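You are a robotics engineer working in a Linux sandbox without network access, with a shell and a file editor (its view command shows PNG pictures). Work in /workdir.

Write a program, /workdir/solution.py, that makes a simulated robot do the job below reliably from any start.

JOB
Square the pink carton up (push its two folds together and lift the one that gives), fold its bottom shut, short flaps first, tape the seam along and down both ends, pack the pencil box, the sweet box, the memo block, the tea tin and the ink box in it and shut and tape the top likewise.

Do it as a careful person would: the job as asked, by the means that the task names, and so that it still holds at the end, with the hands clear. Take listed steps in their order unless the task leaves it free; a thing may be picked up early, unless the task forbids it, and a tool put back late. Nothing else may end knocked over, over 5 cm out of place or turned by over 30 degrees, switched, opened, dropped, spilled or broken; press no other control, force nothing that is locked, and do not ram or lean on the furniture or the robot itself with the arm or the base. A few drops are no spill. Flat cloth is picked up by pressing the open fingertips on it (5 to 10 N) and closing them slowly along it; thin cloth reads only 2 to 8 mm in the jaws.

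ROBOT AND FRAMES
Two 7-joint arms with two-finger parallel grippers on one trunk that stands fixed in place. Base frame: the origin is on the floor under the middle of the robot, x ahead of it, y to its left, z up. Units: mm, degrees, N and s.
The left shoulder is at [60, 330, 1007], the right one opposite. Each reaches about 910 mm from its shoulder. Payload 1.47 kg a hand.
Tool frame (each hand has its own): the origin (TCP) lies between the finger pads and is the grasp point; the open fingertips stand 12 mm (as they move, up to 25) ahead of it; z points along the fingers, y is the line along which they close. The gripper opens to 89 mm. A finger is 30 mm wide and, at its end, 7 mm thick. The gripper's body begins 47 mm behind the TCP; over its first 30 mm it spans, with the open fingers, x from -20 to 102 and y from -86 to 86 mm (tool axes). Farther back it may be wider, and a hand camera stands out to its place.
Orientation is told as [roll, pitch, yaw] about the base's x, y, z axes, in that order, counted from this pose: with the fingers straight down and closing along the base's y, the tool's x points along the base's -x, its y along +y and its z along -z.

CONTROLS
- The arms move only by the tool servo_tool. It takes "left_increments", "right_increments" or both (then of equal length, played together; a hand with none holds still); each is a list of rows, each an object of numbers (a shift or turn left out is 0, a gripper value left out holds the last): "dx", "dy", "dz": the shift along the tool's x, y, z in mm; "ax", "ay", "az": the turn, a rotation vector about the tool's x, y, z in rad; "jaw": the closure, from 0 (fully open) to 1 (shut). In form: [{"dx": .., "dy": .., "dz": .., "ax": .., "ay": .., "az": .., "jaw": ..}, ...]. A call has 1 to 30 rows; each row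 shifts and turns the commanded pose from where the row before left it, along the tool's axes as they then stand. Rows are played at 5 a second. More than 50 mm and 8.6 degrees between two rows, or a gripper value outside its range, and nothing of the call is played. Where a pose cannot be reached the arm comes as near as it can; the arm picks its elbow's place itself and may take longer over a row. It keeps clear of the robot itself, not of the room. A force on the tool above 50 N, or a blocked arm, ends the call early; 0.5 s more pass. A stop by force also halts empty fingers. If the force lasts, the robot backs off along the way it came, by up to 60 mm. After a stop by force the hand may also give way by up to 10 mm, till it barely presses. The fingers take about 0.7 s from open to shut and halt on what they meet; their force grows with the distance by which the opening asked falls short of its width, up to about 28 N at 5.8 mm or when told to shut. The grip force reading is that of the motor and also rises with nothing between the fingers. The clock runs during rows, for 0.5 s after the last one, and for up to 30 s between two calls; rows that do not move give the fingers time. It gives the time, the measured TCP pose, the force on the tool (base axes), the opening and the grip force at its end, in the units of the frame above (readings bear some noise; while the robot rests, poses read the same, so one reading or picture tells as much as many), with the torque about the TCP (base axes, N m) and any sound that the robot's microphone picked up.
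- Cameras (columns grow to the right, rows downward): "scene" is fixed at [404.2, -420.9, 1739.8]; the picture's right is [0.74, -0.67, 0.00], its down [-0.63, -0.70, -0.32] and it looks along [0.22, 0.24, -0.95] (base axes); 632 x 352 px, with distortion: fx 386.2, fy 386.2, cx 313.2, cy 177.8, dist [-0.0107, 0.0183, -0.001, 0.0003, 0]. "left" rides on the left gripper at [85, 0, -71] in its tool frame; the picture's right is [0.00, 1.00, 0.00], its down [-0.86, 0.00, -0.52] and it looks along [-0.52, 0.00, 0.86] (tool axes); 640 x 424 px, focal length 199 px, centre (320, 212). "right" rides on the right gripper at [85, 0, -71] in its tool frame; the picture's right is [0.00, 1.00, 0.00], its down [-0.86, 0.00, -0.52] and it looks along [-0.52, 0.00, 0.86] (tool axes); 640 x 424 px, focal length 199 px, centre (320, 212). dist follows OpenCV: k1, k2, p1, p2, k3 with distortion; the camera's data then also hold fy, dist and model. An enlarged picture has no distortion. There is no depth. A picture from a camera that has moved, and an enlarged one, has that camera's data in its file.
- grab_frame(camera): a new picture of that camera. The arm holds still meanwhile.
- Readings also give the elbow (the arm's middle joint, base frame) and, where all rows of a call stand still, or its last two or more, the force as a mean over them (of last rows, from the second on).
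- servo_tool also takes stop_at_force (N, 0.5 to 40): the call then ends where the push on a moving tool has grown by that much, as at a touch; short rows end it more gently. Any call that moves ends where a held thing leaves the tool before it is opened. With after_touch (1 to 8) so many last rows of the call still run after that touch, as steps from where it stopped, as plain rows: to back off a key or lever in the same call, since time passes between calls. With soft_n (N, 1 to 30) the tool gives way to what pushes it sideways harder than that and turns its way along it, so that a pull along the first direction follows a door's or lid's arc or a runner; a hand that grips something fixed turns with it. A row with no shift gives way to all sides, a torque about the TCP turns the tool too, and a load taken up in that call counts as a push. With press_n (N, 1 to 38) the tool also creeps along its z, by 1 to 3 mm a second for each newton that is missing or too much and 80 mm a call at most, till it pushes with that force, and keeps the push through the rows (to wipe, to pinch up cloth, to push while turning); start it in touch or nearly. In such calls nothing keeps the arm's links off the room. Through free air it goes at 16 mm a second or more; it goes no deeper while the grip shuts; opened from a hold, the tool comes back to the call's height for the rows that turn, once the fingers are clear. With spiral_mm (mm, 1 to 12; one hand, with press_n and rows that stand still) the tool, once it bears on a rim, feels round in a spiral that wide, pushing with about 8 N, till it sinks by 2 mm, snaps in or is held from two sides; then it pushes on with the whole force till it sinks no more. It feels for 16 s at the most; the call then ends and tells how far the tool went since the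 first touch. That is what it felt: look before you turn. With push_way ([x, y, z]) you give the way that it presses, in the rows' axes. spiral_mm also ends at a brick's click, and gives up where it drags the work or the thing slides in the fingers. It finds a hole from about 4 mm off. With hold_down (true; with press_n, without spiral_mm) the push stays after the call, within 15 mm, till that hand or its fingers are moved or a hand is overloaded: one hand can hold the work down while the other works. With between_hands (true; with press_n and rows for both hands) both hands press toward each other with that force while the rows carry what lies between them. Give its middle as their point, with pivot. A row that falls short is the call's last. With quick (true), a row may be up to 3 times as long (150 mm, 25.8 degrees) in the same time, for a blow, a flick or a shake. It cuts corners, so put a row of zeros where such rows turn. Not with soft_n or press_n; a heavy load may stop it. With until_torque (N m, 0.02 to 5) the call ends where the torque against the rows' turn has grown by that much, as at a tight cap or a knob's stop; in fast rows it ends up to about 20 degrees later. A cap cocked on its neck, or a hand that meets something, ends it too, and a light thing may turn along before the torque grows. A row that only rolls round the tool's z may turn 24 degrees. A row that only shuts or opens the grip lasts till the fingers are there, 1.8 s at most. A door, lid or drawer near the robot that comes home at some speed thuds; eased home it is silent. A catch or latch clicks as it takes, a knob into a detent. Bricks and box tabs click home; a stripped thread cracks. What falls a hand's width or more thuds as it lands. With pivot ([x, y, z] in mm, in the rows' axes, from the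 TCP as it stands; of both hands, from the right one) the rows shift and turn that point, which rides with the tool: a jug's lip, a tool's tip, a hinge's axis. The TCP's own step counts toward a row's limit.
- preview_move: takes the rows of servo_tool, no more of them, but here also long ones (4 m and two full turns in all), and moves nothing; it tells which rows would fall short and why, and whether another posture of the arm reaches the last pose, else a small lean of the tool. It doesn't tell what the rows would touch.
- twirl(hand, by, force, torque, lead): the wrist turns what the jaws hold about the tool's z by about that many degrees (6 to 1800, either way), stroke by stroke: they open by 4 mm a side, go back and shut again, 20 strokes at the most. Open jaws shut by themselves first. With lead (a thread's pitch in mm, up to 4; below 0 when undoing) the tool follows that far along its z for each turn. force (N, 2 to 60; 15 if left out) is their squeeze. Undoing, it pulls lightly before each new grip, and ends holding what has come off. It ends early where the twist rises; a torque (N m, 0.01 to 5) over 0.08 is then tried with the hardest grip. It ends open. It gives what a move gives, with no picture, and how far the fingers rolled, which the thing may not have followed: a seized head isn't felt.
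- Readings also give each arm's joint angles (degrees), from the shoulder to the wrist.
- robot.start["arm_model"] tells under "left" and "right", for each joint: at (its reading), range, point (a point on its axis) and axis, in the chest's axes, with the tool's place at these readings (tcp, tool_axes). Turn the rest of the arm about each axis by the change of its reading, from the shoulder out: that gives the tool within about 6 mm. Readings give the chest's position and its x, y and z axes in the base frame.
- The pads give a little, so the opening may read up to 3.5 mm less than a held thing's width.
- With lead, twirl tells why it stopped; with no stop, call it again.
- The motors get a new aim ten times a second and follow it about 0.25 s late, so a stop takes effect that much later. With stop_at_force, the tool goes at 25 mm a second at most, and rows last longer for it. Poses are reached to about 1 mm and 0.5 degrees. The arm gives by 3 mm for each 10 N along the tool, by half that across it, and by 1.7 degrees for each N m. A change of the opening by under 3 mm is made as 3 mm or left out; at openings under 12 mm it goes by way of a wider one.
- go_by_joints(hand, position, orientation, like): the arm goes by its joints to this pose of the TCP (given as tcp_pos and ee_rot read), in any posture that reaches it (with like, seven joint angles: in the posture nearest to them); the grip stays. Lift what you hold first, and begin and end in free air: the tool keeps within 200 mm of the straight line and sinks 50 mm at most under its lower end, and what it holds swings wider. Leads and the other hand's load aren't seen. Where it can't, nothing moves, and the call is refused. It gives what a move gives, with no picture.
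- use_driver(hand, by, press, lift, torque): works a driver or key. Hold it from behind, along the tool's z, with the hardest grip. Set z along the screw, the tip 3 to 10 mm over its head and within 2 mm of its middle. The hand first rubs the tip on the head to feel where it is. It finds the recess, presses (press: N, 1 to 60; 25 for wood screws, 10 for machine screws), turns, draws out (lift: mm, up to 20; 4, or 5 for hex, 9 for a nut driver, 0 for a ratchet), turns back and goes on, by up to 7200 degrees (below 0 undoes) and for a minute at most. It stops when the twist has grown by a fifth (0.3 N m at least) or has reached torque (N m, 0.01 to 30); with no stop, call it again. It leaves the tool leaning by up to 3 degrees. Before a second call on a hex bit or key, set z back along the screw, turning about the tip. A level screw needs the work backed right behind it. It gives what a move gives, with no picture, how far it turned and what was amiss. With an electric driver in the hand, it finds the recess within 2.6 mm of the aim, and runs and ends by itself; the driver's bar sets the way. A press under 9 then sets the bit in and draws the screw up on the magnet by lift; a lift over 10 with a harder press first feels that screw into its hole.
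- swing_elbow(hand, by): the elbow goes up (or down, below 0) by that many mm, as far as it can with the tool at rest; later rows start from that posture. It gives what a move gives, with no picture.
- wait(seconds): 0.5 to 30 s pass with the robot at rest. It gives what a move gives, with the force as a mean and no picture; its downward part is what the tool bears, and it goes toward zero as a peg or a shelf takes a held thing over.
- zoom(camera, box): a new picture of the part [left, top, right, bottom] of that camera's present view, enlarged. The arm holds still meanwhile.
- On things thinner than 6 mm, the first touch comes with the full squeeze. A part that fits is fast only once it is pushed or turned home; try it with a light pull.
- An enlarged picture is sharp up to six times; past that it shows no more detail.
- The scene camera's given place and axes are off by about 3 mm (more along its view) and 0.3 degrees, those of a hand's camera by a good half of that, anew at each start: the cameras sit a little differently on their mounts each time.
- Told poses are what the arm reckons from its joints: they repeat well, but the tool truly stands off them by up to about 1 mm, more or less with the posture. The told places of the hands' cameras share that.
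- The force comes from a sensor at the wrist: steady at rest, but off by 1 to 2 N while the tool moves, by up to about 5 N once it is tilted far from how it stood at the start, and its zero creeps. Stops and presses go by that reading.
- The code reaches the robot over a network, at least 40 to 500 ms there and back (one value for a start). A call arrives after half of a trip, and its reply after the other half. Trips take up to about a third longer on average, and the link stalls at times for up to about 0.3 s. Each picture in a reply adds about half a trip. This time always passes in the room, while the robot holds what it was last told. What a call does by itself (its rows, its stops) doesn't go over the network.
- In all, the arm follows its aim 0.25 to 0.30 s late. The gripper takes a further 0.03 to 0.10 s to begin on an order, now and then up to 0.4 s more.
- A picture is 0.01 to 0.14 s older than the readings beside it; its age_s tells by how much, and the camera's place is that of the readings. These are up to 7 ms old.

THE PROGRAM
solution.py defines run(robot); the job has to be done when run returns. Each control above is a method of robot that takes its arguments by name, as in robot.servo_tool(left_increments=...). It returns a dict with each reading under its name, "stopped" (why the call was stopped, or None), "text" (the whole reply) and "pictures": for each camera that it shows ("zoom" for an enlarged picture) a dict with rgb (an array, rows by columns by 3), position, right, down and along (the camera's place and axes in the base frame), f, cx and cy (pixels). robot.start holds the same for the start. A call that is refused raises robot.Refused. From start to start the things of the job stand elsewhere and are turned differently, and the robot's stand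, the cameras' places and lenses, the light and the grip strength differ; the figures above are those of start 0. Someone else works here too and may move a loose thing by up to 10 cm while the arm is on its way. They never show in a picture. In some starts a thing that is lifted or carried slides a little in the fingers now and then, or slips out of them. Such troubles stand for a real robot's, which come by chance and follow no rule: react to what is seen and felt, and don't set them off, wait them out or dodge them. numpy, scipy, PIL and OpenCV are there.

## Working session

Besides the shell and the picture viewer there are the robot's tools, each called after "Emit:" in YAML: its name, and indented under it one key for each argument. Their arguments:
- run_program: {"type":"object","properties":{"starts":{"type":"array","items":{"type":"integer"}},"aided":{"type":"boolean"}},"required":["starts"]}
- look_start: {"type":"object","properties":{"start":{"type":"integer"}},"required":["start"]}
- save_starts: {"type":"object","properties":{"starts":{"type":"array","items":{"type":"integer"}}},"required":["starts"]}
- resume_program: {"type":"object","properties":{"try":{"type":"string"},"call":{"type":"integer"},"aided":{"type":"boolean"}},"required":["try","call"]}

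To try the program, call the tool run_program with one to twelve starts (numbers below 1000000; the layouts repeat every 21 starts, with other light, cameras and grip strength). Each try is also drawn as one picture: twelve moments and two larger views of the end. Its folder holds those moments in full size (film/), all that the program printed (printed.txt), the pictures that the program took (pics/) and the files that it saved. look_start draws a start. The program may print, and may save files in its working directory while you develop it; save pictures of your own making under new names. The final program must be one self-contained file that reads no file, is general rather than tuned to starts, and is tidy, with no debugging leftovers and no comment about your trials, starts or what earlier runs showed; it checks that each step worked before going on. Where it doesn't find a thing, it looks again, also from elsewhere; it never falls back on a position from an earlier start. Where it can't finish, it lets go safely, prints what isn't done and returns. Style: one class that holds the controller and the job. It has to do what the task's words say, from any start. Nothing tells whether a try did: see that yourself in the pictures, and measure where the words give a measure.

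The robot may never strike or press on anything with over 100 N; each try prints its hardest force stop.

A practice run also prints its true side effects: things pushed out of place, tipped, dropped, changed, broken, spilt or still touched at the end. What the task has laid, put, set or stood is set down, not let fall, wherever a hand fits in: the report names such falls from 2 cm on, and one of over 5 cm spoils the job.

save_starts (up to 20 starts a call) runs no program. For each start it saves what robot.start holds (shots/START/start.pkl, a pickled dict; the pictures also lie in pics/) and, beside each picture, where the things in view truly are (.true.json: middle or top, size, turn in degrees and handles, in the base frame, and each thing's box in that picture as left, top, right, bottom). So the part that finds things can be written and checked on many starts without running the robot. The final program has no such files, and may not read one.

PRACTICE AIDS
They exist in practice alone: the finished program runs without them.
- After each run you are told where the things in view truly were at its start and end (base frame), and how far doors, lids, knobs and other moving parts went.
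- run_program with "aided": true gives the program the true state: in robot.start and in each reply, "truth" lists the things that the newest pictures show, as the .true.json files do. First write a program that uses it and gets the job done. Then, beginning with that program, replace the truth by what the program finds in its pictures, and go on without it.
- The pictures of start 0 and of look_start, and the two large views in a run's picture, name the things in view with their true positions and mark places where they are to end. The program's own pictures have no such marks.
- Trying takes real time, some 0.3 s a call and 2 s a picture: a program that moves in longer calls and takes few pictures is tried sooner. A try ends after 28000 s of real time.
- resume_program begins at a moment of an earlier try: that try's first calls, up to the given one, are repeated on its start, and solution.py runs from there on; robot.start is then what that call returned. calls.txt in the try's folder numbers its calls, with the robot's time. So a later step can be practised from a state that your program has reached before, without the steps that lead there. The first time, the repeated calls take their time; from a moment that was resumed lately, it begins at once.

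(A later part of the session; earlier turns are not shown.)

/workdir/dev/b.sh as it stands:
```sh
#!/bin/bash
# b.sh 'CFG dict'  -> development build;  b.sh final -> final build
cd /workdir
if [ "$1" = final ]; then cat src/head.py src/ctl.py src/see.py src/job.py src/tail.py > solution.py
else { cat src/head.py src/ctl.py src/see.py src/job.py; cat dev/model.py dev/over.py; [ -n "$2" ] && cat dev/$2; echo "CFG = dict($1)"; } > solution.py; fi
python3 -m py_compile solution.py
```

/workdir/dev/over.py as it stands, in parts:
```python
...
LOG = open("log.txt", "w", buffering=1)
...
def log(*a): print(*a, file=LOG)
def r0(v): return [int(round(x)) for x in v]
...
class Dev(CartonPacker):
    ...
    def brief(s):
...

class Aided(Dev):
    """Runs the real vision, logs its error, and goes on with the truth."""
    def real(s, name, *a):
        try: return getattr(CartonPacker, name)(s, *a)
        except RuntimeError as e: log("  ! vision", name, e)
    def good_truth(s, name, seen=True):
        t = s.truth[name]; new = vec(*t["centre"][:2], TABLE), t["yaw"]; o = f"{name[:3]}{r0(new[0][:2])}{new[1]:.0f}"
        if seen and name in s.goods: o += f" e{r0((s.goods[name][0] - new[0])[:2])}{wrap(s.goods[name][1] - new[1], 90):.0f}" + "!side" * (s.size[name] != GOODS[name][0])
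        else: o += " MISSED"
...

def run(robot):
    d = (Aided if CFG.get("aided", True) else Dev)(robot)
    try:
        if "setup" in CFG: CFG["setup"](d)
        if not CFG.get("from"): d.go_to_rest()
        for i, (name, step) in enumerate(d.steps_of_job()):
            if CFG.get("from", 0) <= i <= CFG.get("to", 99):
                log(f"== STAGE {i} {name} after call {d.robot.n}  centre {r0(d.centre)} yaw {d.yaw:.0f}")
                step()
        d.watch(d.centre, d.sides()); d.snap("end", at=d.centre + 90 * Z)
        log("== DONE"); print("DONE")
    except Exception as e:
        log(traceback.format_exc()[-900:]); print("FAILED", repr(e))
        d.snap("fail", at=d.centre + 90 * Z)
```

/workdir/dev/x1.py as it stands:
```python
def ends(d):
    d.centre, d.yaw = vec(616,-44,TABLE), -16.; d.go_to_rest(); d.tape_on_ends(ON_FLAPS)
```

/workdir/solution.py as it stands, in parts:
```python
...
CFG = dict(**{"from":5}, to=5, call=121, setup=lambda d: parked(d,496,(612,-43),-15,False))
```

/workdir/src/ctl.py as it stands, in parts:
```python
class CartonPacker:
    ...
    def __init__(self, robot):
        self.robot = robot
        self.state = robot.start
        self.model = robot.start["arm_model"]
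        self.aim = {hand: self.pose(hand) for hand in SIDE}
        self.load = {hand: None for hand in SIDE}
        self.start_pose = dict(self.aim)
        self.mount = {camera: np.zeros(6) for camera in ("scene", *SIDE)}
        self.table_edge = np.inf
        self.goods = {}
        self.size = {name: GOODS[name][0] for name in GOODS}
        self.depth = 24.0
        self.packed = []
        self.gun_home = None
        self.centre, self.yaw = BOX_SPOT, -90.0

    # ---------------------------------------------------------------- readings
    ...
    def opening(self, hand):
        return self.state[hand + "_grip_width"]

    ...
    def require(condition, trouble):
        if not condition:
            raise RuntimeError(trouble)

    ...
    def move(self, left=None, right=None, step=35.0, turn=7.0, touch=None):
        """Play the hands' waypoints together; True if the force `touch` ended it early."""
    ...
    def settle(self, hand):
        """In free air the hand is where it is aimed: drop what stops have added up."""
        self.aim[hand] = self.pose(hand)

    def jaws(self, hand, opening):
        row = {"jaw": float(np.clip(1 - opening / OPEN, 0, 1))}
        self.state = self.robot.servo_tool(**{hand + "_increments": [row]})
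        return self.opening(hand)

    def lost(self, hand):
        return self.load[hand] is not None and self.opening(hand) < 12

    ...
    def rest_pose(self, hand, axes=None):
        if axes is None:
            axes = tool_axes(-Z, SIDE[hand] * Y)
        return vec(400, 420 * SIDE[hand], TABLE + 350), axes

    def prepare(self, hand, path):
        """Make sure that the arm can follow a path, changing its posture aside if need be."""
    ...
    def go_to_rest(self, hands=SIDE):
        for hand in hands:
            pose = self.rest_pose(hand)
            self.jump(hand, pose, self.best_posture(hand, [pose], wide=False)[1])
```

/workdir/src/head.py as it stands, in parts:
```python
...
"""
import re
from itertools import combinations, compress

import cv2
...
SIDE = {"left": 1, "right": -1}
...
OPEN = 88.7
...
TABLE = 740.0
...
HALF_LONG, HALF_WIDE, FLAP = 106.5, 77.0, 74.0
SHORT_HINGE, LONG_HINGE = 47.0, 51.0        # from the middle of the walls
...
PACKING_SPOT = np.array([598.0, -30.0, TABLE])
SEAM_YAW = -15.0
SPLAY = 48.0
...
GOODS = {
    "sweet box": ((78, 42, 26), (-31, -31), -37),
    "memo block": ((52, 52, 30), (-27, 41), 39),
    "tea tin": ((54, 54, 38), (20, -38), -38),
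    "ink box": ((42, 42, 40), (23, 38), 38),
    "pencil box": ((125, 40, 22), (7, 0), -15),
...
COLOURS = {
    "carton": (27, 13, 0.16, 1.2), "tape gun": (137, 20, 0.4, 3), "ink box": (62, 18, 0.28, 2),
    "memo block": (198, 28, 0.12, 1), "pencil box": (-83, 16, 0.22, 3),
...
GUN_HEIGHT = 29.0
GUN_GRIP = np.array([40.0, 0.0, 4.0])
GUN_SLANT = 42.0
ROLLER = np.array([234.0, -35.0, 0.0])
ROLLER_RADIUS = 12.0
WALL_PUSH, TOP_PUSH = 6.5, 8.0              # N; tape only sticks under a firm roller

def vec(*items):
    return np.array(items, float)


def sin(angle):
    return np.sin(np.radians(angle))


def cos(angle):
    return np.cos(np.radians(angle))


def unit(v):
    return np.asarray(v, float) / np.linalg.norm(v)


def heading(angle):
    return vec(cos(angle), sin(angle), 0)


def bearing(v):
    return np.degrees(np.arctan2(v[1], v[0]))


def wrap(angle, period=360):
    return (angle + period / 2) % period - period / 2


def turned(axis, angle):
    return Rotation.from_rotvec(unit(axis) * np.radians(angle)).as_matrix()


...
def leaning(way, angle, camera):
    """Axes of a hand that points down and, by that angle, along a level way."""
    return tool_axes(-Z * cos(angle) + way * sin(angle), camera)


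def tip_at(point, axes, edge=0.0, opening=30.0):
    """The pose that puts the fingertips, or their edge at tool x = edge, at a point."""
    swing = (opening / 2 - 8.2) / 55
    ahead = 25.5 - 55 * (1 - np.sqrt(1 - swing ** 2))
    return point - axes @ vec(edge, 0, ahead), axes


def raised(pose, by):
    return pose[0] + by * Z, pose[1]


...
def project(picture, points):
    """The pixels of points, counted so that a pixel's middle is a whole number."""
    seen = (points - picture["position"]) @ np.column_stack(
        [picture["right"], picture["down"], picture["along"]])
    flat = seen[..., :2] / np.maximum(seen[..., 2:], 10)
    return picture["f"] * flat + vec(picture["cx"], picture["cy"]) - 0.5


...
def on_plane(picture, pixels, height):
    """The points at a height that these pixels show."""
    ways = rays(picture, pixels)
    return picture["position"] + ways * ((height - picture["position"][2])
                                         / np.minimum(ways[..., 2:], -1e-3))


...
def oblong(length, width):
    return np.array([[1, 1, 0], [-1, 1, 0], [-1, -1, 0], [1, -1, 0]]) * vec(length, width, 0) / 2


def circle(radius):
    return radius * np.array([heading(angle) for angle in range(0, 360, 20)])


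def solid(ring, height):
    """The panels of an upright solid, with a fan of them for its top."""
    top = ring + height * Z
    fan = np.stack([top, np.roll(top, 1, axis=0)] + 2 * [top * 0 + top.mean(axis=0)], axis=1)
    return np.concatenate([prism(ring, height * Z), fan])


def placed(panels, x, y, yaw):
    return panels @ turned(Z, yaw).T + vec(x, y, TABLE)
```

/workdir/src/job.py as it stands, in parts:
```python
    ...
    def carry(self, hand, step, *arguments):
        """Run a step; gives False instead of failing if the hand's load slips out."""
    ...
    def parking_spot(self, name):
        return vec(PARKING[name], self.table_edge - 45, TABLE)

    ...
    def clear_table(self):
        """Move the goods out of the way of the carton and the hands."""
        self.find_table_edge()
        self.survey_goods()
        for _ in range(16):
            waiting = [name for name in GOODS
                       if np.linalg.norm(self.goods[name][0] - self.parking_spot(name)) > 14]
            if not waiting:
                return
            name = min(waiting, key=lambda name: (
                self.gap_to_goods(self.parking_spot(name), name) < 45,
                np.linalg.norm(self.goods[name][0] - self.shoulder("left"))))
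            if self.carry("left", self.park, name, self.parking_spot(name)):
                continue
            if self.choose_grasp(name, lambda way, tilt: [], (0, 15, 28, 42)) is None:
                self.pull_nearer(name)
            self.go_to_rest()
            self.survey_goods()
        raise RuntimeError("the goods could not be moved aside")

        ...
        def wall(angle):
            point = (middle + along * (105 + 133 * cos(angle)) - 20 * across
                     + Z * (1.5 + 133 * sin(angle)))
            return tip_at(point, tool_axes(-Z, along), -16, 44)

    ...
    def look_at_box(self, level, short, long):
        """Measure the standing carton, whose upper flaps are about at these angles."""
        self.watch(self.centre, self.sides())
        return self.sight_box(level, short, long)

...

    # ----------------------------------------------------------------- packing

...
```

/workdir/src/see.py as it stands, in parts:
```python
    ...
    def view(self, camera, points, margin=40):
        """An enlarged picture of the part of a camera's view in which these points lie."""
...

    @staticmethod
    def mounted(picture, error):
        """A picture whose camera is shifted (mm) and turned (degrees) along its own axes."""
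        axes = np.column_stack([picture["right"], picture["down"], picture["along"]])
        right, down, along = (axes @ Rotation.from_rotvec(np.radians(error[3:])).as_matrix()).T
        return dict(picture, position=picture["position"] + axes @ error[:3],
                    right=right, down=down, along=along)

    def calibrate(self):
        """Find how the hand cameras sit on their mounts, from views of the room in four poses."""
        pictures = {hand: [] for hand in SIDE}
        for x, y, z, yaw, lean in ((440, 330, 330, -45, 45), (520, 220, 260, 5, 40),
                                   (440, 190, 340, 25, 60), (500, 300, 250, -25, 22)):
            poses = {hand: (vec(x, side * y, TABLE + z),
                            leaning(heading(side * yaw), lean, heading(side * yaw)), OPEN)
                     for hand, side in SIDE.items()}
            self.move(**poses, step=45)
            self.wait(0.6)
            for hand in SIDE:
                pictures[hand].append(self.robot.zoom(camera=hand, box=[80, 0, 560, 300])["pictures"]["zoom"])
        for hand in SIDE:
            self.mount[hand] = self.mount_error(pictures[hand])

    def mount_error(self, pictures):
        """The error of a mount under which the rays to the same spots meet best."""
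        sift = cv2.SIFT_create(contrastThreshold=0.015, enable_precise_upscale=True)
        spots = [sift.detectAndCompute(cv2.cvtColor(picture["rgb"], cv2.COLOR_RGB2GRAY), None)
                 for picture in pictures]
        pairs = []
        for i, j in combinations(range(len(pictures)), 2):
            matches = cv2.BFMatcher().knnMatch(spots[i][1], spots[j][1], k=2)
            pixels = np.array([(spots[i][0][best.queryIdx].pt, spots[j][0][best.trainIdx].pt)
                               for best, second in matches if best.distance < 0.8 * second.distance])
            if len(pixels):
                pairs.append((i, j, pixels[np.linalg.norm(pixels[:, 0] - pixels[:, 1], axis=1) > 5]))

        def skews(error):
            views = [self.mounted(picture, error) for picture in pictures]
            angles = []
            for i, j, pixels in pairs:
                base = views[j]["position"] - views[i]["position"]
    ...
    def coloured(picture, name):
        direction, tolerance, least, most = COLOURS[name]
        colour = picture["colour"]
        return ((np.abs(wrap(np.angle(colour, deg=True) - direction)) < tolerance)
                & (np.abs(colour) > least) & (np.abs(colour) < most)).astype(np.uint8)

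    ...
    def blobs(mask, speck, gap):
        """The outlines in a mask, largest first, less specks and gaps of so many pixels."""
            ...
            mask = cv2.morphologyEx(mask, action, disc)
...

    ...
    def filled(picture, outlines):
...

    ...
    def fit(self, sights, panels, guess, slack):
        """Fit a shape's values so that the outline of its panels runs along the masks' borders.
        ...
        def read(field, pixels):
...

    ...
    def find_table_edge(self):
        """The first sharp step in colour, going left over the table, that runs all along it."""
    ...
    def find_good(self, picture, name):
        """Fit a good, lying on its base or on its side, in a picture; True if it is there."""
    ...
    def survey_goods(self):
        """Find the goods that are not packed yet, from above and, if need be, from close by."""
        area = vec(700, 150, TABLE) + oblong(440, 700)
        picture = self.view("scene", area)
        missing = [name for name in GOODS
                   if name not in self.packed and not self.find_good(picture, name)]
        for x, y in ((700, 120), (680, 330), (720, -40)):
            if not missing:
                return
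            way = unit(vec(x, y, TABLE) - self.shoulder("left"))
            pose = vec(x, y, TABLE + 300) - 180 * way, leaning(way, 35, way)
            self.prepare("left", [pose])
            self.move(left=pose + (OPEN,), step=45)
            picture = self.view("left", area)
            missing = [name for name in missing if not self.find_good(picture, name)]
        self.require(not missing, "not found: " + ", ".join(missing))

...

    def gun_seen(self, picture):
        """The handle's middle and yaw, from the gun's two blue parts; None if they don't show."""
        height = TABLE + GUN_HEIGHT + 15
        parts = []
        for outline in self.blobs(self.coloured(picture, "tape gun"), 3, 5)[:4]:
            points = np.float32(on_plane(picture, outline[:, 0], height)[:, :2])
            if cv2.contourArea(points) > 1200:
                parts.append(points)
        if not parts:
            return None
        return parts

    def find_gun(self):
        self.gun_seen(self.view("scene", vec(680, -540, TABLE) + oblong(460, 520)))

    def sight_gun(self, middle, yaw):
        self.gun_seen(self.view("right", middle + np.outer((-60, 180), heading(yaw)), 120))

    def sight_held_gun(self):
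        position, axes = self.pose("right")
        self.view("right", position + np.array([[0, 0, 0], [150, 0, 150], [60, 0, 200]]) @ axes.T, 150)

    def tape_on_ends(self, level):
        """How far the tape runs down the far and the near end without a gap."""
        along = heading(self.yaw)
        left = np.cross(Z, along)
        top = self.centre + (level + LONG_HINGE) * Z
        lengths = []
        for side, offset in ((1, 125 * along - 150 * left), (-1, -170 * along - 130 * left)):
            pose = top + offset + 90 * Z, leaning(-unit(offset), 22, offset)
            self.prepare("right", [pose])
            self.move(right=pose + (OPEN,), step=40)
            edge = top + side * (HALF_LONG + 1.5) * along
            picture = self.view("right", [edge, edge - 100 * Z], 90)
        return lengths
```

View /workdir/m.png

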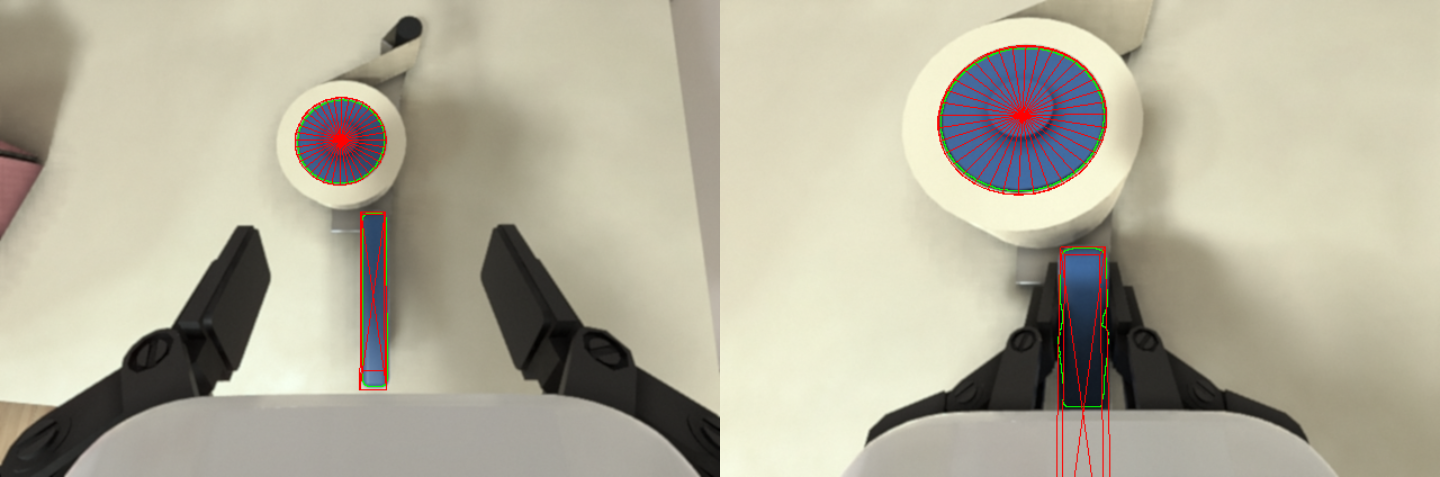

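```bash
cd /workdir && python3 - <<'E'
v=open('src/see.py').read()
a=v.index('    def gun_seen(self, picture):')
v=v[:a]+'''    def gun_seen(self, picture):
        """(middle of the handle, yaw) of the lying tape gun, by its two blue parts; or None."""
        hubs, handles = [], []
        for outline in self.blobs(self.coloured(picture, "tape gun"), 3, 5)[:8]:
            points = on_plane(picture, outline[:, 0], TABLE + GUN_HEIGHT + 20)
            (x, y), sides, _ = cv2.minAreaRect(np.float32(points[:, :2]))
            if 55 < min(sides) and max(sides) < 95:
                hubs.append((vec(x, y, TABLE), outline))
            elif 12 < min(sides) < 48 and 100 < max(sides) < 160:
                handles.append((vec(x, y, TABLE), outline))
        panels = np.concatenate([solid(circle(HUB_RADIUS) + HUB, 0.5),
                                 solid(oblong(126, 17.5) + vec(5, 0, -15), 30)]) + GUN_HEIGHT * Z
        for (hub, round_outline), (handle, long_outline) in product(hubs, handles):
            if abs(np.linalg.norm(hub - handle) - 127) < 20:
                sights = [(picture, self.filled(picture, [round_outline, long_outline]), 1.0)]
                values, agree = self.fit(sights, lambda values: placed(panels, *values),
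                                         (*handle[:2], bearing(hub - handle) - 12), 100)
                if agree > 0.6:
                    return vec(*values[:2], TABLE), values[2]
        return None

    def find_gun(self):
        """Look down on the table's right part, from one place after another."""
        for x, y in ((560, -560), (560, -330), (540, -720), (640, -450), (560, -100)):
            pose = vec(x, y, TABLE + 300), leaning(X, GUN_SLANT, X)
            self.prepare("right", [pose])
            self.move(right=pose + (OPEN,), step=45)
            area = vec(720, y, TABLE) + oblong(520, 640)
            found = (self.gun_seen(self.view("right", area))
                     or self.gun_seen(self.view("scene", area)))
            if found:
                return found
        raise RuntimeError("the tape gun was not found")

    def sight_gun(self, middle, yaw):
        return self.gun_seen(self.view("right", middle + np.outer((-60, 180), heading(yaw)), 140))

    def sight_grip(self):
        """Where the right hand holds the gun: along it, over its middle plane, and the slant."""
        position, axes = self.pose("right")

        def hub(grip):
            point, slant = self.gun_grip(np.eye(3), np.zeros(3), grip)
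            return position + (solid(circle(HUB_RADIUS) + HUB, 0.5) - point) @ slant @ axes.T

        picture = self.view("right", hub(self.grip), 70)
        outlines = self.blobs(self.coloured(picture, "tape gun"), 3, 5)[:1]
        grip, agree = self.fit([(picture, self.filled(picture, outlines), 3.0)], hub, self.grip, 20)
        return grip if agree > 0.7 else None

    def tape_runs(self, picture, start, end, across):
        """Whether a strip of tape lies without a gap between two points of the carton."""
        line = np.linspace(start, end, int(np.linalg.norm(end - start) / 2))
        pixels = project(picture, line[:, None] + np.outer(np.arange(-50, 51), across))
        pixels = pixels.astype(np.float32)
        pink = cv2.remap(self.coloured(picture, "carton"), pixels[..., 0], pixels[..., 1],
                         cv2.INTER_NEAREST, borderValue=1)
        return bool(((pink == 0).sum(axis=1) > 30).all())

    def is_taped(self, level):
        """Look along the seam and at both ends."""
        if self.look_at_box(level, 90, 90).min() < 80:
            return False
        along = heading(self.yaw)
        left = np.cross(Z, along)
        top = self.centre + (level + LONG_HINGE + 1.5) * Z
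        far, near = top + (HALF_LONG + 1.5) * along, top - (HALF_LONG + 1.5) * along
        if not self.tape_runs(self.view("left", [far, near], 70), far - 5 * along, near + 5 * along, left):
            return False
        for edge, offset in ((far, 125 * along - 150 * left), (near, -170 * along - 130 * left)):
            pose = top + offset + 90 * Z, leaning(-unit(offset), 22, offset)
            self.prepare("right", [pose])
            self.move(right=pose + (OPEN,), step=40)
            picture = self.view("right", [edge, edge - 60 * Z], 60)
            if not self.tape_runs(picture, edge - 12 * Z, edge - 40 * Z, left):
                return False
        return True

'''
open('src/see.py','w').write(v)

h=open('src/head.py').read()
h=h.replace("from itertools import combinations, compress","from itertools import combinations, compress, product")
h=h.replace('''GUN_GRIP = np.array([40.0, 0.0, 4.0])
GUN_SLANT = 42.0
''','''GUN_SLANT = 42.0
GUN_GRIP = np.array([40.0, 4.0, GUN_SLANT])  # the TCP's x and z, and the hand's slant
HUB, HUB_RADIUS = np.array([128.5, 27.0, 25.0]), 35.5
''')
h=h.replace("for angle in range(0, 360, 20)])","for angle in range(0, 360, 15)])")
h=h.replace('''"tape gun": (137, 20, 0.4, 3)''','''"tape gun": (133, 22, 0.35, 3)''')
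h=h.replace('''        self.gun_home = None
''','''        self.gun_home = None
        self.grip = self.grip_error = self.gun_tare = self.drift = None
''')
open('src/head.py','w').write(h)

s=open('src/job.py').read()
a=s.index('    @staticmethod\n    def gun_grip')
b=s.index('    # ----------------------------------------------------------------- packing')
new='''    @staticmethod
    def gun_grip(frame, origin, grip):
        """The hand's pose on the handle of a gun that has these axes and origin."""
        return origin + frame @ vec(grip[0], 0, grip[1]), frame @ leaning(X, grip[2], X)

    def gun_axes(self, lean):
        """The gun's axes over the seam, its handle leaning toward the robot's end."""
        travel = -heading(self.yaw)
        head, side = -Z * cos(lean) - travel * sin(lean), np.cross(Z, travel)
        return np.column_stack([head, np.cross(side, head), side])

    def roller_at(self, point, lean):
        """The hand's pose that puts the roller at a point."""
        frame = self.gun_axes(lean)
        return self.gun_grip(frame, point - frame @ ROLLER, self.grip)

    def lying_grip(self, middle, yaw):
        return self.gun_grip(turned(Z, yaw), middle + GUN_HEIGHT * Z, self.grip)

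    def take_gun(self):
        self.grip = GUN_GRIP
        for _ in range(4):
            found = self.find_gun()
            for _ in range(3):
                above = raised(self.lying_grip(*found), 140)
                self.prepare("right", [above, raised(above, -140)])
                self.move(right=above, step=45)
                self.settle("right")
                expected, found = found, self.sight_gun(*found)
                if found is None or np.linalg.norm(found[0] - expected[0]) < 25:
                    break
            if found is None:
                continue
            grip = self.lying_grip(*found)
            self.move(right=[raised(grip, 70) + (49,), raised(grip, 55)])
            if not self.move(right=grip, step=5, touch=6) and 17 < self.jaws("right", 0) < 27:
                seen = self.sight_grip()
                if seen is not None and np.abs(seen - GUN_GRIP).max() < 7:
                    self.load["right"] = "tape gun"
                    self.grip_error = seen - GUN_GRIP
                    self.gun_home = self.gun_home or found
                    self.move(right=[raised(grip, 20), raised(grip, 130)], step=22)
                    return
            self.jaws("right", 49)
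            self.move(right=raised(grip, 140))
        raise RuntimeError("the tape gun could not be taken")

    def check_grip(self):
        """Follow the gun as it slides in the fingers; it must still be held well."""
        seen = self.sight_grip()
        self.require(seen is not None, "the tape gun is not seen in the hand")
        self.grip = seen - self.grip_error
        self.require((np.abs(self.grip - GUN_GRIP) < (14, 8, 7)).all(), "the tape gun has slid")

    def return_gun(self):
        self.move(right=raised(self.lying_grip(*self.gun_home), 130), step=25)
        seen = self.sight_grip()
        self.grip = self.grip if seen is None else seen - self.grip_error
        grip = self.lying_grip(*self.gun_home)
        self.move(right=[raised(grip, 130), raised(grip, 25)], step=22)
        self.move(right=raised(grip, -4), step=3, touch=5)
        self.require(not self.lost("right"), "a held thing slipped out")
        self.load["right"] = None
        self.jaws("right", 49)
        self.move(right=[raised(grip, 60), raised(grip, 200)])
        return True

    def seam(self, level, k, height, across=0.0):
        """A point by its place along the seam toward the robot, over the top, and to the left."""
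        return (self.centre - k * heading(self.yaw) + across * heading(self.yaw + 90)
                + (level + LONG_HINGE + 1.5 + height) * Z)

    def gauge_gun(self):
        """Beside the carton: weigh the gun at both leans, and feel its length on the table."""
        aside = vec(*self.seam(0, -60, 0, -230)[:2], TABLE + ROLLER_RADIUS)
        self.move(right=self.roller_at(aside + 150 * Z, 55), step=25)
        leant = self.force("right")
        self.move(right=self.roller_at(aside + 70 * Z, 3), step=25)
        self.gun_tare = self.force("right"), leant
        self.settle("right")
        self.check_grip()
        self.move(right=self.roller_at(aside + 20 * Z, 3), step=15)
        self.require(self.move(right=self.roller_at(aside - 12 * Z, 3), step=2, touch=2.5),
                     "the tape gun did not touch the table")
        longer = self.pose("right")[0][2] - self.roller_at(aside, 3)[0][2] + 1
        self.grip, self.grip_error = self.grip - longer * X, self.grip_error + longer * X
        self.move(right=self.roller_at(aside + 60 * Z, 3))
        self.settle("right")
        self.drift = np.zeros(3)

    def roller_force(self, lean):
        """The force on the roller: the reading less that of the gun in free air."""
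        upright, leant = self.gun_tare
        force = self.force("right") - upright - (leant - upright) * (lean - 3) / 52
        self.require(np.linalg.norm(force) < 18 and 17 < self.opening("right") < 28,
                     "the tape gun is caught")
        return force

    def press_roller(self, point, lean, normal, push, learn=True):
        """Bring the roller to a point of a surface, and learn from the force where that lies."""
        frame = self.gun_axes(lean)
        give = frame @ (GUN_GIVE * (normal @ frame))
        self.move(right=self.roller_at(point + self.drift - push * give, lean), step=4, turn=2)
        excess = self.roller_force(lean) @ normal - push
        if learn and (excess > 0 or self.opening("right") < 24):
            self.drift = self.drift + normal * (normal @ give) * np.clip(0.9 * excess, -3, 4)
        return push + excess

    def meet_surface(self, point, lean, normal, push):
        for _ in range(12):
            if abs(self.press_roller(point, lean, normal, push) - push) < 1.3:
                return
        raise RuntimeError("the roller does not bear on the carton")

    def run_tape(self, level):
        """Run the tape up the far end, along the seam and down the near end, and cut it."""
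        along, end = heading(self.yaw), HALF_LONG + 1.5 + ROLLER_RADIUS
        place = partial(self.seam, level)

        def gun(k, height, lean, across=0.0):
            return self.roller_at(place(k, height, across) + self.drift, lean)

        def hold(height, opening=62):
            """The left fingers astride the seam, one on each long flap."""
            return tip_at(place(50, height), leaning(heading(self.yaw - 30), 35, Z), -16, 62) + (opening,)

        def anchor(height, across=58):
            """The left fingers beside the tape's way."""
            return tip_at(place(10, height, across), leaning(heading(self.yaw - 90), 55, Z), -16, 62)

        self.gauge_gun()
        self.prepare("left", [hold(130)[:2], hold(0)[:2], anchor(50, 90), anchor(0)])
        self.move(left=[hold(130, 80), hold(44, 80)])
        self.move(left=[hold(30, 75), hold(15, 66), hold(0), hold(-13)], step=5)
        self.require(self.force("left")[2] > 8, "the long flaps were missed")

        self.move(right=[gun(-end - 22, -55, 3, -170), gun(-end - 22, -55, 3), gun(-end - 10, -55, 3)])
        self.check_grip()
        self.drift = 5 * along
        self.meet_surface(place(-end, -55), 3, along, WALL_PUSH)
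        for height in (-42, -29, -16, -4):
            self.press_roller(place(-end, height), 3, along, WALL_PUSH)
        self.move(right=[gun(11 - end, 7.5, 3), gun(18 - end, 7.5, 3)], step=2)
        for k in (-100, -92, -80, -65):
            self.press_roller(place(k, ROLLER_RADIUS), 3, Z, TOP_PUSH)

        # The tape holds the flaps by now, and the left hand makes way.
        self.move(left=[hold(30), anchor(50, 90), anchor(15)], step=20)
        self.move(left=anchor(-12), step=3)
        self.meet_surface(place(-65, ROLLER_RADIUS), 3, Z, TOP_PUSH)
        for k, lean in zip(np.linspace(-50, 96, 11), np.linspace(8, 55, 11)):
            self.press_roller(place(k, ROLLER_RADIUS), lean, Z, TOP_PUSH)
        while self.press_roller(place(k, ROLLER_RADIUS), 55, Z, TOP_PUSH, learn=False) > 2.5:
            self.require(k < end + 15, "the roller did not pass the near edge")
            k += 2
        self.drift = self.drift - along * (k + 9.5 - end + self.drift @ along * 0)
        self.meet_surface(place(end, -4), 55, -along, WALL_PUSH)
        for height in (-15, -28, -41, -55):
            self.press_roller(place(end, height), 55, -along, WALL_PUSH)
        # Tilting the gun up brings the blade to the wall.
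        self.move(right=gun(end - 5, -52, 35), turn=2)
        self.move(right=gun(end + 8, -52, 30), step=3, turn=2)
        self.move(right=[gun(end + 40, -50, 30), gun(end + 30, 0, 25, -170), gun(0, 40, 3, -260)],
                  step=25)
        self.move(left=[anchor(10), anchor(90, 130), anchor(130, 280)], step=15)

    def back_off(self):
        """Lift both hands clear of the carton from wherever they are."""
        for hand, side in SIDE.items():
            position, axes = self.pose(hand)
            out = self.seam(0, 0, 0) - position
            if self.load[hand] == "tape gun":
                roller = position + axes @ leaning(X, self.grip[2], X).T @ (ROLLER - self.grip[0] * X)
                position = position + 15 * unit((roller - self.centre) * (1, 1, 0))
            high = vec(*position[:2], min(position[2] + 130, TABLE + 440))
            self.move(**{hand: [(position, axes), (high, axes), (high + 200 * side * Y, axes)]}, step=15)

    def tape(self, level):
        for _ in range(4):
            self.look_at_box(level, 90, 53)
            self.move(left=self.rest_pose("left"), step=45)
            try:
                self.take_gun()
                self.run_tape(level)
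            except RuntimeError as trouble:
                print("Taping is begun again:", trouble)
                self.load["right"] = None if self.lost("right") else self.load["right"]
                self.back_off()
            while not (self.load["right"] and self.carry("right", self.return_gun)):
                self.take_gun()
            self.go_to_rest()
            if self.is_taped(level):
                return
        raise RuntimeError("the tape does not lie as it should")

'''
new=new.replace("k + 9.5 - end + self.drift @ along * 0","k + 10 - end")
new=new.replace("            out = self.seam(0, 0, 0) - position\n","")
s=s[:a]+new+s[b:]
open('src/job.py','w').write(s)
h=open('src/head.py').read()
h=h.replace("import re\n","import re\nfrom functools import partial\n")
h=h.replace("WALL_PUSH, TOP_PUSH","GUN_GIVE = np.array([0.5, 1.7, 1.7])         # mm that the roller gives for each N\nWALL_PUSH, TOP_PUSH")
open('src/head.py','w').write(h)

o=open('dev/over.py').read()
a=o.index('class Aided(Dev):');b=o.index('def run(robot):')
o=o[:a]+'''class Checked(Dev):
    """Runs on the real vision, and logs its error where the truth is given."""
    def good_error(s, name):
        if name not in s.goods: return name[:3] + " MISSED"
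        o = f"{name[:3]}{r0(s.goods[name][0][:2])}{s.goods[name][1]:.0f}" + "!side" * (s.size[name] != GOODS[name][0])
        if name in s.truth:
            t = s.truth[name]; e = s.goods[name][0][:2] - t["centre"][:2]
            o += f" e{r0(e)}{wrap(s.goods[name][1] - t['yaw'], 90) * (name != 'tea tin'):.0f}" + f" tilt{t['tilt']}" * (t["tilt"] > 5)
        return o
    def survey_goods(s):
        try: super().survey_goods()
        finally: log("  >", s.tag, "edge", s.table_edge, *[s.good_error(name) for name in GOODS if name not in s.packed])
    def sight_good(s, name):
        seen = super().sight_good(name); log("  >", s.tag, s.good_error(name), "" if seen else "MISSED"); return seen
    def front(s):
        t = s.truth["pink carton"]; return vec(*t["centre"][:2], TABLE), t["yaw"]
    def find_flat(s):
        got = super().find_flat(); o = ""
        if "pink carton" in s.truth: m, y = s.front(); o = f"e{r0((got[0] - m)[:2])}{got[1] - y:.1f}"
        log("  >", s.tag, r0(got[0][:2]), round(got[1]), o); return got
    def sight_tube(s, *a):
        got = super().sight_tube(*a); o = ""
        if "pink carton" in s.truth: m, y = s.front(); o = f"e{r0((got[0] - m)[:2])}{got[1] - y:.1f} {got[2] - s.truth['pink carton left wall']['now']:.1f}"
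        log("  >", s.tag, r0(got[0][:2]), round(got[1]), "tube", round(got[2]), o, f"q{s.agreement:.2f}"); return got
    def sight_box(s, *a):
        got = super().sight_box(*a); o = ""
        if "pink carton" in s.truth:
            front, y = s.front(); yaw = s.yaw + wrap(y - s.yaw, 180); n = heading(yaw + 90); c = front + HALF_WIDE * n * np.sign(n @ (s.centre - front))
            o = f"e{r0((s.centre - c)[:2])}{s.yaw - yaw:.1f} " + s.brief()[s.brief().find("tube"):]
        log("  >", s.tag, r0(s.centre[:2]), round(s.yaw), r0(got), o, f"q{s.agreement:.2f}"); return got
    def gun_seen(s, p):
        got = super().gun_seen(p); t = s.truth.get("blue tape gun")
        log("  >", s.tag, got and (r0(got[0][:2]), round(got[1])), got and t and f"e{r0(got[0][:2] - t['handles'][0][:2])}{got[1] - t['yaw']:.1f}"); return got
    def sight_grip(s):
        got = super().sight_grip(); t = s.truth.get("blue tape gun"); o = ""
        if t:
            p, R = s.pose("right"); G = R @ leaning(X, GUN_SLANT, X).T; g = vec(40, 0, 4)
            o = f"true handle {r0(G.T @ (t['handles'][0] - p) + g)} centre {r0(G.T @ (t['centre'] - p) + g - vec(94, 17.5, 0))}"
        log("  >", s.tag, None if got is None else np.round(got, 1), o); return got
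    def press_roller(s, point, lean, normal, push, learn=True):
        f = super().press_roller(point, lean, normal, push, learn); a = heading(s.yaw)
        log(f"     k{-(point - s.centre) @ a:.0f} z{point[2]:.0f} lean{lean:.0f} f{f:.1f} drift {-s.drift @ a:.1f} {s.drift[2]:.1f} w{s.opening('right'):.1f}"); return f
    def tape_runs(s, *a):
        got = super().tape_runs(*a); log("  >", s.tag, "tape", got); return got

_print = print
def print(*a, **k):
    if "file" not in k: _print("  !!", *a, file=LOG)
    _print(*a, **k)

'''+o[b:]
o=o.replace('''(Aided if CFG.get("aided", True) else Dev)(robot)''','Checked(robot)')
open('dev/over.py','w').write(o)
E
cat > dev/l.sh <<'E'
#!/bin/bash
# l.sh [run|last] [from-pattern]: compact log
d=$( [ -z "$1" -o "$1" = last ] && ls -d /workdir/runs/* | tail -1 || ls -d /workdir/runs/$1* )
sed -n "/${2:-.}/,/${3:-@@@}/p" $d/log.txt | sed 's/ L\[-\?[01], -\?[01], -\?[01]\]//; s/ R\[-\?[01], -\?[01], -\?[01]\]//; s/, /,/g; s/the held thing left the tool.*/held/' | grep -vE '^[0-9]+ t[0-9]+ [a-z_]+:[0-9]+ [LRlrw]+ w[0-9]+/[0-9]+$' | grep -v '^ *[~^]*$' | { [ -n "$P" ] && cat || grep -vE '^     k|press_roller:'; } | cut -c1-${W:-150}
E
dev/b.sh ''
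```

```text
(no output)
```

Emit:
run_program:
  starts: [2]
  aided: true

```text
start 2: the program ran to its end; ended at 592 s after 263 calls; force stops 0; side effects: parcel gun is still touched; picture: runs/040_start2/film.png
truly, at the start (base frame, mm): pink carton middle [630.0, -36.0, 742.0], turned -84.0 degrees; pencil box middle [842.0, 185.0, 751.0], turned 14.0 degrees; pink carton inside top [586.0, -41.0, 818.0], turned -84.0 degrees; sweet box middle [531.0, 186.0, 753.0], turned 8.0 degrees; memo block middle [824.0, 79.0, 755.0], turned -78.0 degrees; tea tin middle [704.0, 294.0, 759.0], turned -9.0 degrees; ink box middle [801.0, 277.0, 760.0], turned -114.0 degrees; pink carton back bottom flap middle [558.0, -195.0, 751.0], turned to 0.0 degrees (shut 90.0, open 0.0); pink carton front bottom flap middle [542.0, -46.0, 742.0], turned to 0.0 degrees (shut 90.0, open 0.0); pink carton left bottom flap middle [543.0, -16.0, 748.0], turned to 0.0 degrees (shut 90.0, open 0.0); pink carton back wall middle [647.0, -185.0, 751.0], turned to 178.0 degrees (shut 90.0, open 0.0); pink carton left wall middle [627.0, -6.0, 748.0], turned to 2.0 degrees (shut 90.0, open 0.0); pink carton back top flap middle [735.0, -176.0, 751.0], turned to 0.0 degrees (shut 90.0, open 0.0); pink carton left top flap middle [711.0, 3.0, 748.0], turned to 0.0 degrees (shut 90.0, open 0.0); pink carton front top flap middle [719.0, -27.0, 742.0], turned to 0.0 degrees (shut 90.0, open 0.0)
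truly, at the end (base frame, mm): pink carton middle [586.0, -123.0, 866.0], turned -18.0 degrees; pencil box middle [860.0, 458.0, 751.0], turned 0.0 degrees; pink carton inside top [610.0, -50.0, 911.0], turned -18.0 degrees; sweet box middle [611.0, 457.0, 753.0], turned 0.0 degrees; memo block middle [691.0, 454.0, 755.0], turned -90.0 degrees; tea tin middle [757.0, 456.0, 759.0], turned -15.0 degrees; ink box middle [535.0, 458.0, 760.0], turned 180.0 degrees; blue tape gun middle [565.0, -311.0, 1101.0], turned -32.0 degrees; pink carton back bottom flap middle [621.0, -13.0, 917.0], turned to 90.3 degrees (shut 90.0, open 0.0); pink carton back wall middle [633.0, 23.0, 866.0], turned to 89.6 degrees (shut 90.0, open 0.0); pink carton left bottom flap middle [544.0, -28.0, 913.0], turned to 90.0 degrees (shut 90.0, open 0.0); pink carton right bottom flap middle [674.0, -72.0, 913.0], turned to 90.0 degrees (shut 90.0, open 0.0); pink carton front bottom flap middle [598.0, -87.0, 917.0], turned to 90.2 degrees (shut 90.0, open 0.0); pink carton left wall middle [508.0, -16.0, 866.0], turned to 90.4 degrees (shut 90.0, open 0.0); pink carton back top flap middle [633.0, 23.0, 778.0], turned to 0.4 degrees (shut 90.0, open 0.0); pink carton right wall middle [711.0, -84.0, 866.0], turned to 90.4 degrees (shut 90.0, open 0.0)
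truly, parts that move: pink carton back bottom flap turns from 90 (shut) to 0 (open) degrees: 0 at the start, 0 to 90.3 on the way, 90.3 at the end; pink carton front bottom flap turns from 90 (shut) to 0 (open) degrees: 0 at the start, -0.2 to 90.3 on the way, 90.2 at the end; pink carton left bottom flap turns from 90 (shut) to 0 (open) degrees: 0 at the start, 0 to 141.5 on the way, 90 at the end; pink carton back wall turns from 90 (shut) to 0 (open) degrees: 178 at the start, 45 to 178 on the way, 89.6 at the end; pink carton left wall turns from 90 (shut) to 0 (open) degrees: 2 at the start, 2 to 135 on the way, 90.4 at the end; pink carton back top flap turns from 90 (shut) to 0 (open) degrees: 0 at the start, -0.3 to 0.9 on the way, 0.4 at the end; pink carton left top flap turns from 90 (shut) to 0 (open) degrees: 0 at the start, 0 to 0 on the way, -0 at the end; pink carton front top flap turns from 90 (shut) to 0 (open) degrees: 0 at the start, 0 to 0.9 on the way, 0.9 at the end
Taping is begun again: the left hand cannot reach its aim
FAILED RuntimeError('the left hand cannot reach its aim')
```

```bash
cd /workdir && W=190 dev/l.sh
```

```text
== STAGE 0 check the cameras after call 2  centre [608,-48,740] yaw -90
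4 t14 calibrate:437 w L[1,2,0] w89/89
  mount [ 1.76 -0.64 -2.63  0.19  0.12 -0.  ]
  mount [ 0.85 -2.1  -0.07  0.06 -0.1   0.18]
== STAGE 1 move the goods aside after call 18  centre [608,-48,740] yaw -90
  > v004_survey_goods_s edge 502.0 swe[534,175]7 e[3,-11]-1 mem[825,67]11 e[1,-12]-1 tea[706,282]16 e[2,-12]0 ink[803,264]65 e[2,-13]-1 pen[844,173]15 e[2,-12]1
  > v005_sight_good_l swe[530,186]8 e[-1,0]0 
27 t46 set_down:912 L w41/89 STOP row 5 (left hand): 
  > v006_sight_good_l tea[704,294]124 e[0,0]0 
36 t63 set_down:912 L w53/89 STOP row 5 (left hand): 
  > v007_sight_good_l pen[843,185]14 e[1,0]0 
45 t81 set_down:912 L w39/89 STOP row 5 (left hand): 
  > v008_sight_good_l ink[801,277]66 e[0,0]-0 
53 t97 park:964 L w0/89 STOP row 11 (left hand): held
  > v009_survey_goods_s edge 502.0 swe[613,446]1 e[2,-11]1 mem[826,67]11 e[2,-12]-1 tea[759,443]51 e[1,-13]-0 ink[667,357]78 e[2,-13]-1 pen[860,446]-0 e[0,-12]-0
  > v010_sight_good_l ink[665,371]169 e[0,1]-0 
64 t123 set_down:912 L w41/89 STOP row 5 (left hand): 
  > v011_sight_good_l tea[758,455]82 e[0,-1]0 
73 t140 set_down:912 L w53/89 STOP row 5 (left hand): 
  > v012_sight_good_l mem[824,80]12 e[0,1]0 
81 t161 pick:903 L w72/89 STOP row 7 (left hand): 
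  > v013_survey_goods_s edge 502.0 swe[612,446]0 e[1,-11]0 mem[784,19]12 e[2,-12]1 tea[758,442]-2 e[1,-13]0 ink[538,443]1 e[1,-13]1 pen[860,446]-0 e[0,-12]-0
  > v014_sight_good_l ink[537,455]0 e[0,-1]0 
93 t182 set_down:912 L w41/89 STOP row 5 (left hand): 
  > v015_sight_good_l tea[757,455]132 e[0,0]-0 
102 t197 set_down:912 L w53/89 STOP row 5 (left hand): 
104 t200 park:966 L L[0,-1,-2] w74/89
  > v016_sight_good_l mem[782,31]11 e[0,0]-0 
113 t227 set_down:912 L w52/89 STOP row 5 (left hand): 
== STAGE 2 square the carton up after call 115  centre [608,-48,740] yaw -90
  > v017_find_flat_s [634,-51] -83 e[4,-15]0.6
  > v020_sight_tube_r [630,-38] -84 tube 3 e[0,-2]0.2 0.8 q0.74
122 t241 push_folds:1041 L w44/44 STOP row 7 (left hand): 
123 t244 push_folds:1043 R w44/44 STOP row 7 (right hand): 
124 t250 push_folds:1046 LR L[-1,10,1] R[1,-12,4] w44/44
125 t252 push_folds:1046 LR L[0,9,1] R[1,-11,4] w44/44
126 t258 push_folds:1054 LR L[-1,4,-1] R[-1,-2,10] w44/45
127 t265 push_folds:1055 w L[0,4,-1] R[0,-2,10] w44/45
  > v023_sight_tube_r [631,-36] -84 tube 29 e[0,2]0.2 2.5 q0.69
136 t289 overbend:1086 L w35/44 STOP row 5 (left hand): 
137 t290 overbend:1087 L L[-7,4,24] w36/44
138 t297 overbend:1088 R L[-7,3,23] R[-1,-2,0] w36/44
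139 t301 overbend:1088 R L[-6,3,23] R[-2,-7,7] w36/45
140 t310 overbend:1090 w L[-6,3,22] R[-1,-6,7] w36/45
141 t316 overbend:1091 R L[-6,3,23] w36/44
142 t317 overbend:1093 L w35/44 STOP row 3 (left hand): held
143 t322 overbend:1093 LR L[0,0,-2] w35/44
  > v026_sight_tube_r [633,-36] -83 tube 89 e[0,2]0.9 -2.8 q0.83
== STAGE 3 stand it bottom up after call 149  centre [633,-37,740] yaw -83
155 t360 roll_over:1138 LR L[-1,11,0] R[0,-9,1] w54/54
156 t367 roll_over:1141 LR L[-1,10,1] R[-1,-10,-1] w54/54
157 t369 roll_over:1141 LR L[0,11,2] R[-1,-10,3] w54/54
158 t370 roll_over:1143 LR w53/53 STOP row 4 (right hand): held
== STAGE 4 fold the bottom shut after call 160  centre [608,-48,740] yaw -90
  > v029_sight_box_r [608,-49] -90 [-6,1,-6,1] e[-1,-1]0.0 tube89 B[l0 r0 f0 b0] T[l0 r-0 f0 b0]  q0.75
166 t390 fold_short_flaps:1189 LR L[0,-2,3] R[0,2,3] w18/18
167 t397 fold_short_flaps:1191 w L[-1,-2,3] R[0,2,3] w18/18
  > v032_sight_box_r [609,-48] -90 [90,1,90,1] e[0,0]0.4 tube90 B[l85 r87 f0 b0] T[l0 r-0 f0 b0]  q0.93
  > v035_sight_box_r [610,-45] -19 [90,1,90,-4] e[3,2]-3.9 tube87 B[l85 r87 f-0 b0] T[l0 r-0 f0 b0]  q0.71
184 t432 fold_long_flaps:1205 LR L[0,4,9] R[-3,-4,9] w45/44
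185 t437 fold_long_flaps:1207 w L[1,4,8] R[-3,-4,9] w45/44
== STAGE 5 tape the bottom after call 186  centre [610,-45,740] yaw -19
  > v038_sight_box_r [608,-51] -19 [90,51,90,54] e[-2,-1]-0.1 tube90 B[l87 r87 f52 b51] T[l-0 r0 f1 b0]  q0.91
  > v039_find_gun_r ([599,-489],5) e[2,-1]-0.1
  > v040_sight_gun_r ([600,-490],5) e[3,-2]0.2
  > v041_sight_grip_r [40.1  6.  40.5] true handle [-3,0,1] centre [-3,0,1]
202 t473 take_gun:1299 R R[-1,0,-4] w89/22
203 t477 gauge_gun:1333 R R[-1,0,-3] w89/22
204 t481 gauge_gun:1335 R R[-1,0,-4] w89/22
  > v042_sight_grip_r [37.2  6.7 44.7] true handle [0,0,5] centre [-1,-1,-2]
206 t483 gauge_gun:1339 R R[0,0,-4] w89/22
207 t487 gauge_gun:1340 R R[0,0,-2] w89/22 STOP row 14 (right hand): 
208 t488 gauge_gun:1344 R R[0,0,-4] w89/22
209 t494 run_tape:1390 L R[-1,0,-4] w80/22
210 t497 run_tape:1391 L L[-3,2,16] R[0,0,-4] w63/22
211 t500 run_tape:1394 R L[-3,1,15] R[-1,0,-4] w63/22
  > v043_sight_grip_r [37.8  2.1 45.7] true handle [0,0,8] centre [-2,0,-1]
220 t514 run_tape:1400 R L[-3,2,15] R[0,0,4] w63/22 | heard: rip
225 t522 run_tape:1405 L w61/22 STOP row 4 (left hand): held
226 t525 run_tape:1405 LR R[0,0,4] w61/22
227 t528 run_tape:1406 L L[-3,2,18] R[0,0,3] w62/22
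255 t577 run_tape:1418 R L[0,0,17] R[-8,2,0] w62/22 | heard: snap
256 t579 run_tape:1419 R L[-1,1,18] R[-1,0,-4] w62/22
257 t584 run_tape:1420 R L[-2,1,18] R[-1,0,-4] w62/22
258 t588 run_tape:1422 L R[-1,0,-4] w61/22 | left OOR: row 19 (row 19: the arm is stretched; short by 11.0 mm and 0.0 degrees)
  !! Taping is begun again: the left hand cannot reach its aim
259 t590 back_off:1432 L R[-1,0,-4] w61/22 | left OOR: row 2 (row 2: the arm is stretched; short by 9.0 mm and 0.0 degrees)
ile "solution.py",line 1503,in <lambda>
    ("tape the bottom",lambda: self.tape(ON_FLAPS)),
  File "solution.py",line 1444,in tape
    self.back_off()
  File "solution.py",line 1432,in back_off
    self.move(**{hand: [(position,axes),(high,axes),(high + 200 * side * Y,axes)]},step=15)
  File "solution.py",line 312,in move
    stop = self.play({hand: rows[hand][:30] for hand in rows},touch)
  File "solution.py",line 350,in play
    self.require(stop or short < 25,f"the {hand} hand cannot reach its aim")
  File "solution.py",line 218,in require
    raise RuntimeError(trouble)
RuntimeError: the left hand cannot reach its aim
  !! FAILED RuntimeError('the left hand cannot reach its aim')
  > 44fail front[586,-123,866] yaw-18 tilt90 in[610,-50,911] tube90 B[l90 r90 f90 b90] T[l-0 r0 f1 b0] 
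```

```bash
cd /workdir && python3 - <<'E'
v=open('src/see.py').read()
v=v.replace('''        """Find how the hand cameras sit on their mounts, from views of the room in four poses."""
        pictures = {hand: [] for hand in SIDE}
''','''        """Find how the hand cameras sit on their mounts, from views of the room in four poses."""
        scene = self.view("scene", GOODS_AREA)
        pictures = {hand: [] for hand in SIDE}
''')
v=v.replace('''            self.mount[hand] = self.mount_error(pictures[hand])
''','''            self.mount[hand] = self.mount_error(pictures[hand])
        self.find_table_edge()
        # The scene camera is shifted till it sees the goods where the left camera does.
        near, offsets = self.view("left", GOODS_AREA), []
        for name in GOODS:
            if self.find_good(scene, name):
                seen = self.goods[name][0]
                if self.find_good(near, name) and np.linalg.norm(self.goods[name][0] - seen) < 25:
                    offsets.append(self.goods[name][0] - seen)
        if offsets:
            self.mount["scene"][:3] = [np.median(offsets, axis=0) @ scene[axis]
                                       for axis in ("right", "down", "along")]
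        self.go_to_rest()
''')
v=v.replace('''        area = vec(700, 150, TABLE) + oblong(440, 700)
        picture = self.view("scene", area)
''','''        picture = self.view("scene", GOODS_AREA)
''').replace('''            picture = self.view("left", area)
            missing''','''            picture = self.view("left", GOODS_AREA)
            missing''')
v=v.replace("solid(oblong(126, 17.5) + vec(5, 0, -15), 30)","solid(oblong(126, 17.5) + vec(7, -1, -15), 30)")
open('src/see.py','w').write(v)
h=open('src/head.py').read()
h=h.replace("np.array([128.5, 27.0, 25.0])","np.array([130.5, 26.0, 25.0])")
h=h.replace("SEAM_YAW = ","GOODS_AREA = np.array([[x, y, TABLE] for x in (480, 920) for y in (-200, 500)])\nSEAM_YAW = ")
open('src/head.py','w').write(h)
s=open('src/job.py').read()
s=s.replace('''        self.find_table_edge()
        self.survey_goods()
''','''        self.survey_goods()
''').replace("self.parking_spot(name)) > 14]","self.parking_spot(name)) > 16]")
s=s.replace("self.move(left=[anchor(10), anchor(90, 130), anchor(130, 280)], step=15)","self.move(left=[anchor(10), anchor(80, 120)], step=15)")
a=s.index("    def back_off(self):");b=s.index("    def tape(self, level):")
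s=s[:a]+'''    def back_off(self):
        """Lift both hands clear from wherever they are, and draw them toward their places of rest."""
        for hand in SIDE:
            position, axes = self.pose(hand)
            if self.load[hand] == "tape gun":
                frame = axes @ leaning(X, self.grip[2], X).T
                roller = position + frame @ (ROLLER - self.grip[0] * X)
                position = position + 15 * unit((roller - self.centre) * (1, 1, 0))
            high = vec(*position[:2], max(position[2] + 90, TABLE + 280))
            aside = high + 0.6 * (self.rest_pose(hand)[0] - high) * (1, 1, 0)
            for point in (position, high, aside):
                with suppress(RuntimeError):
                    self.move(**{hand: (point, axes)}, step=15)

'''+s[b:]
open('src/job.py','w').write(s)
h=open('src/head.py').read()
h=h.replace("from functools import partial","from contextlib import suppress\nfrom functools import partial")
open('src/head.py','w').write(h)
E
dev/b.sh ''
```

```text
(no output)
```

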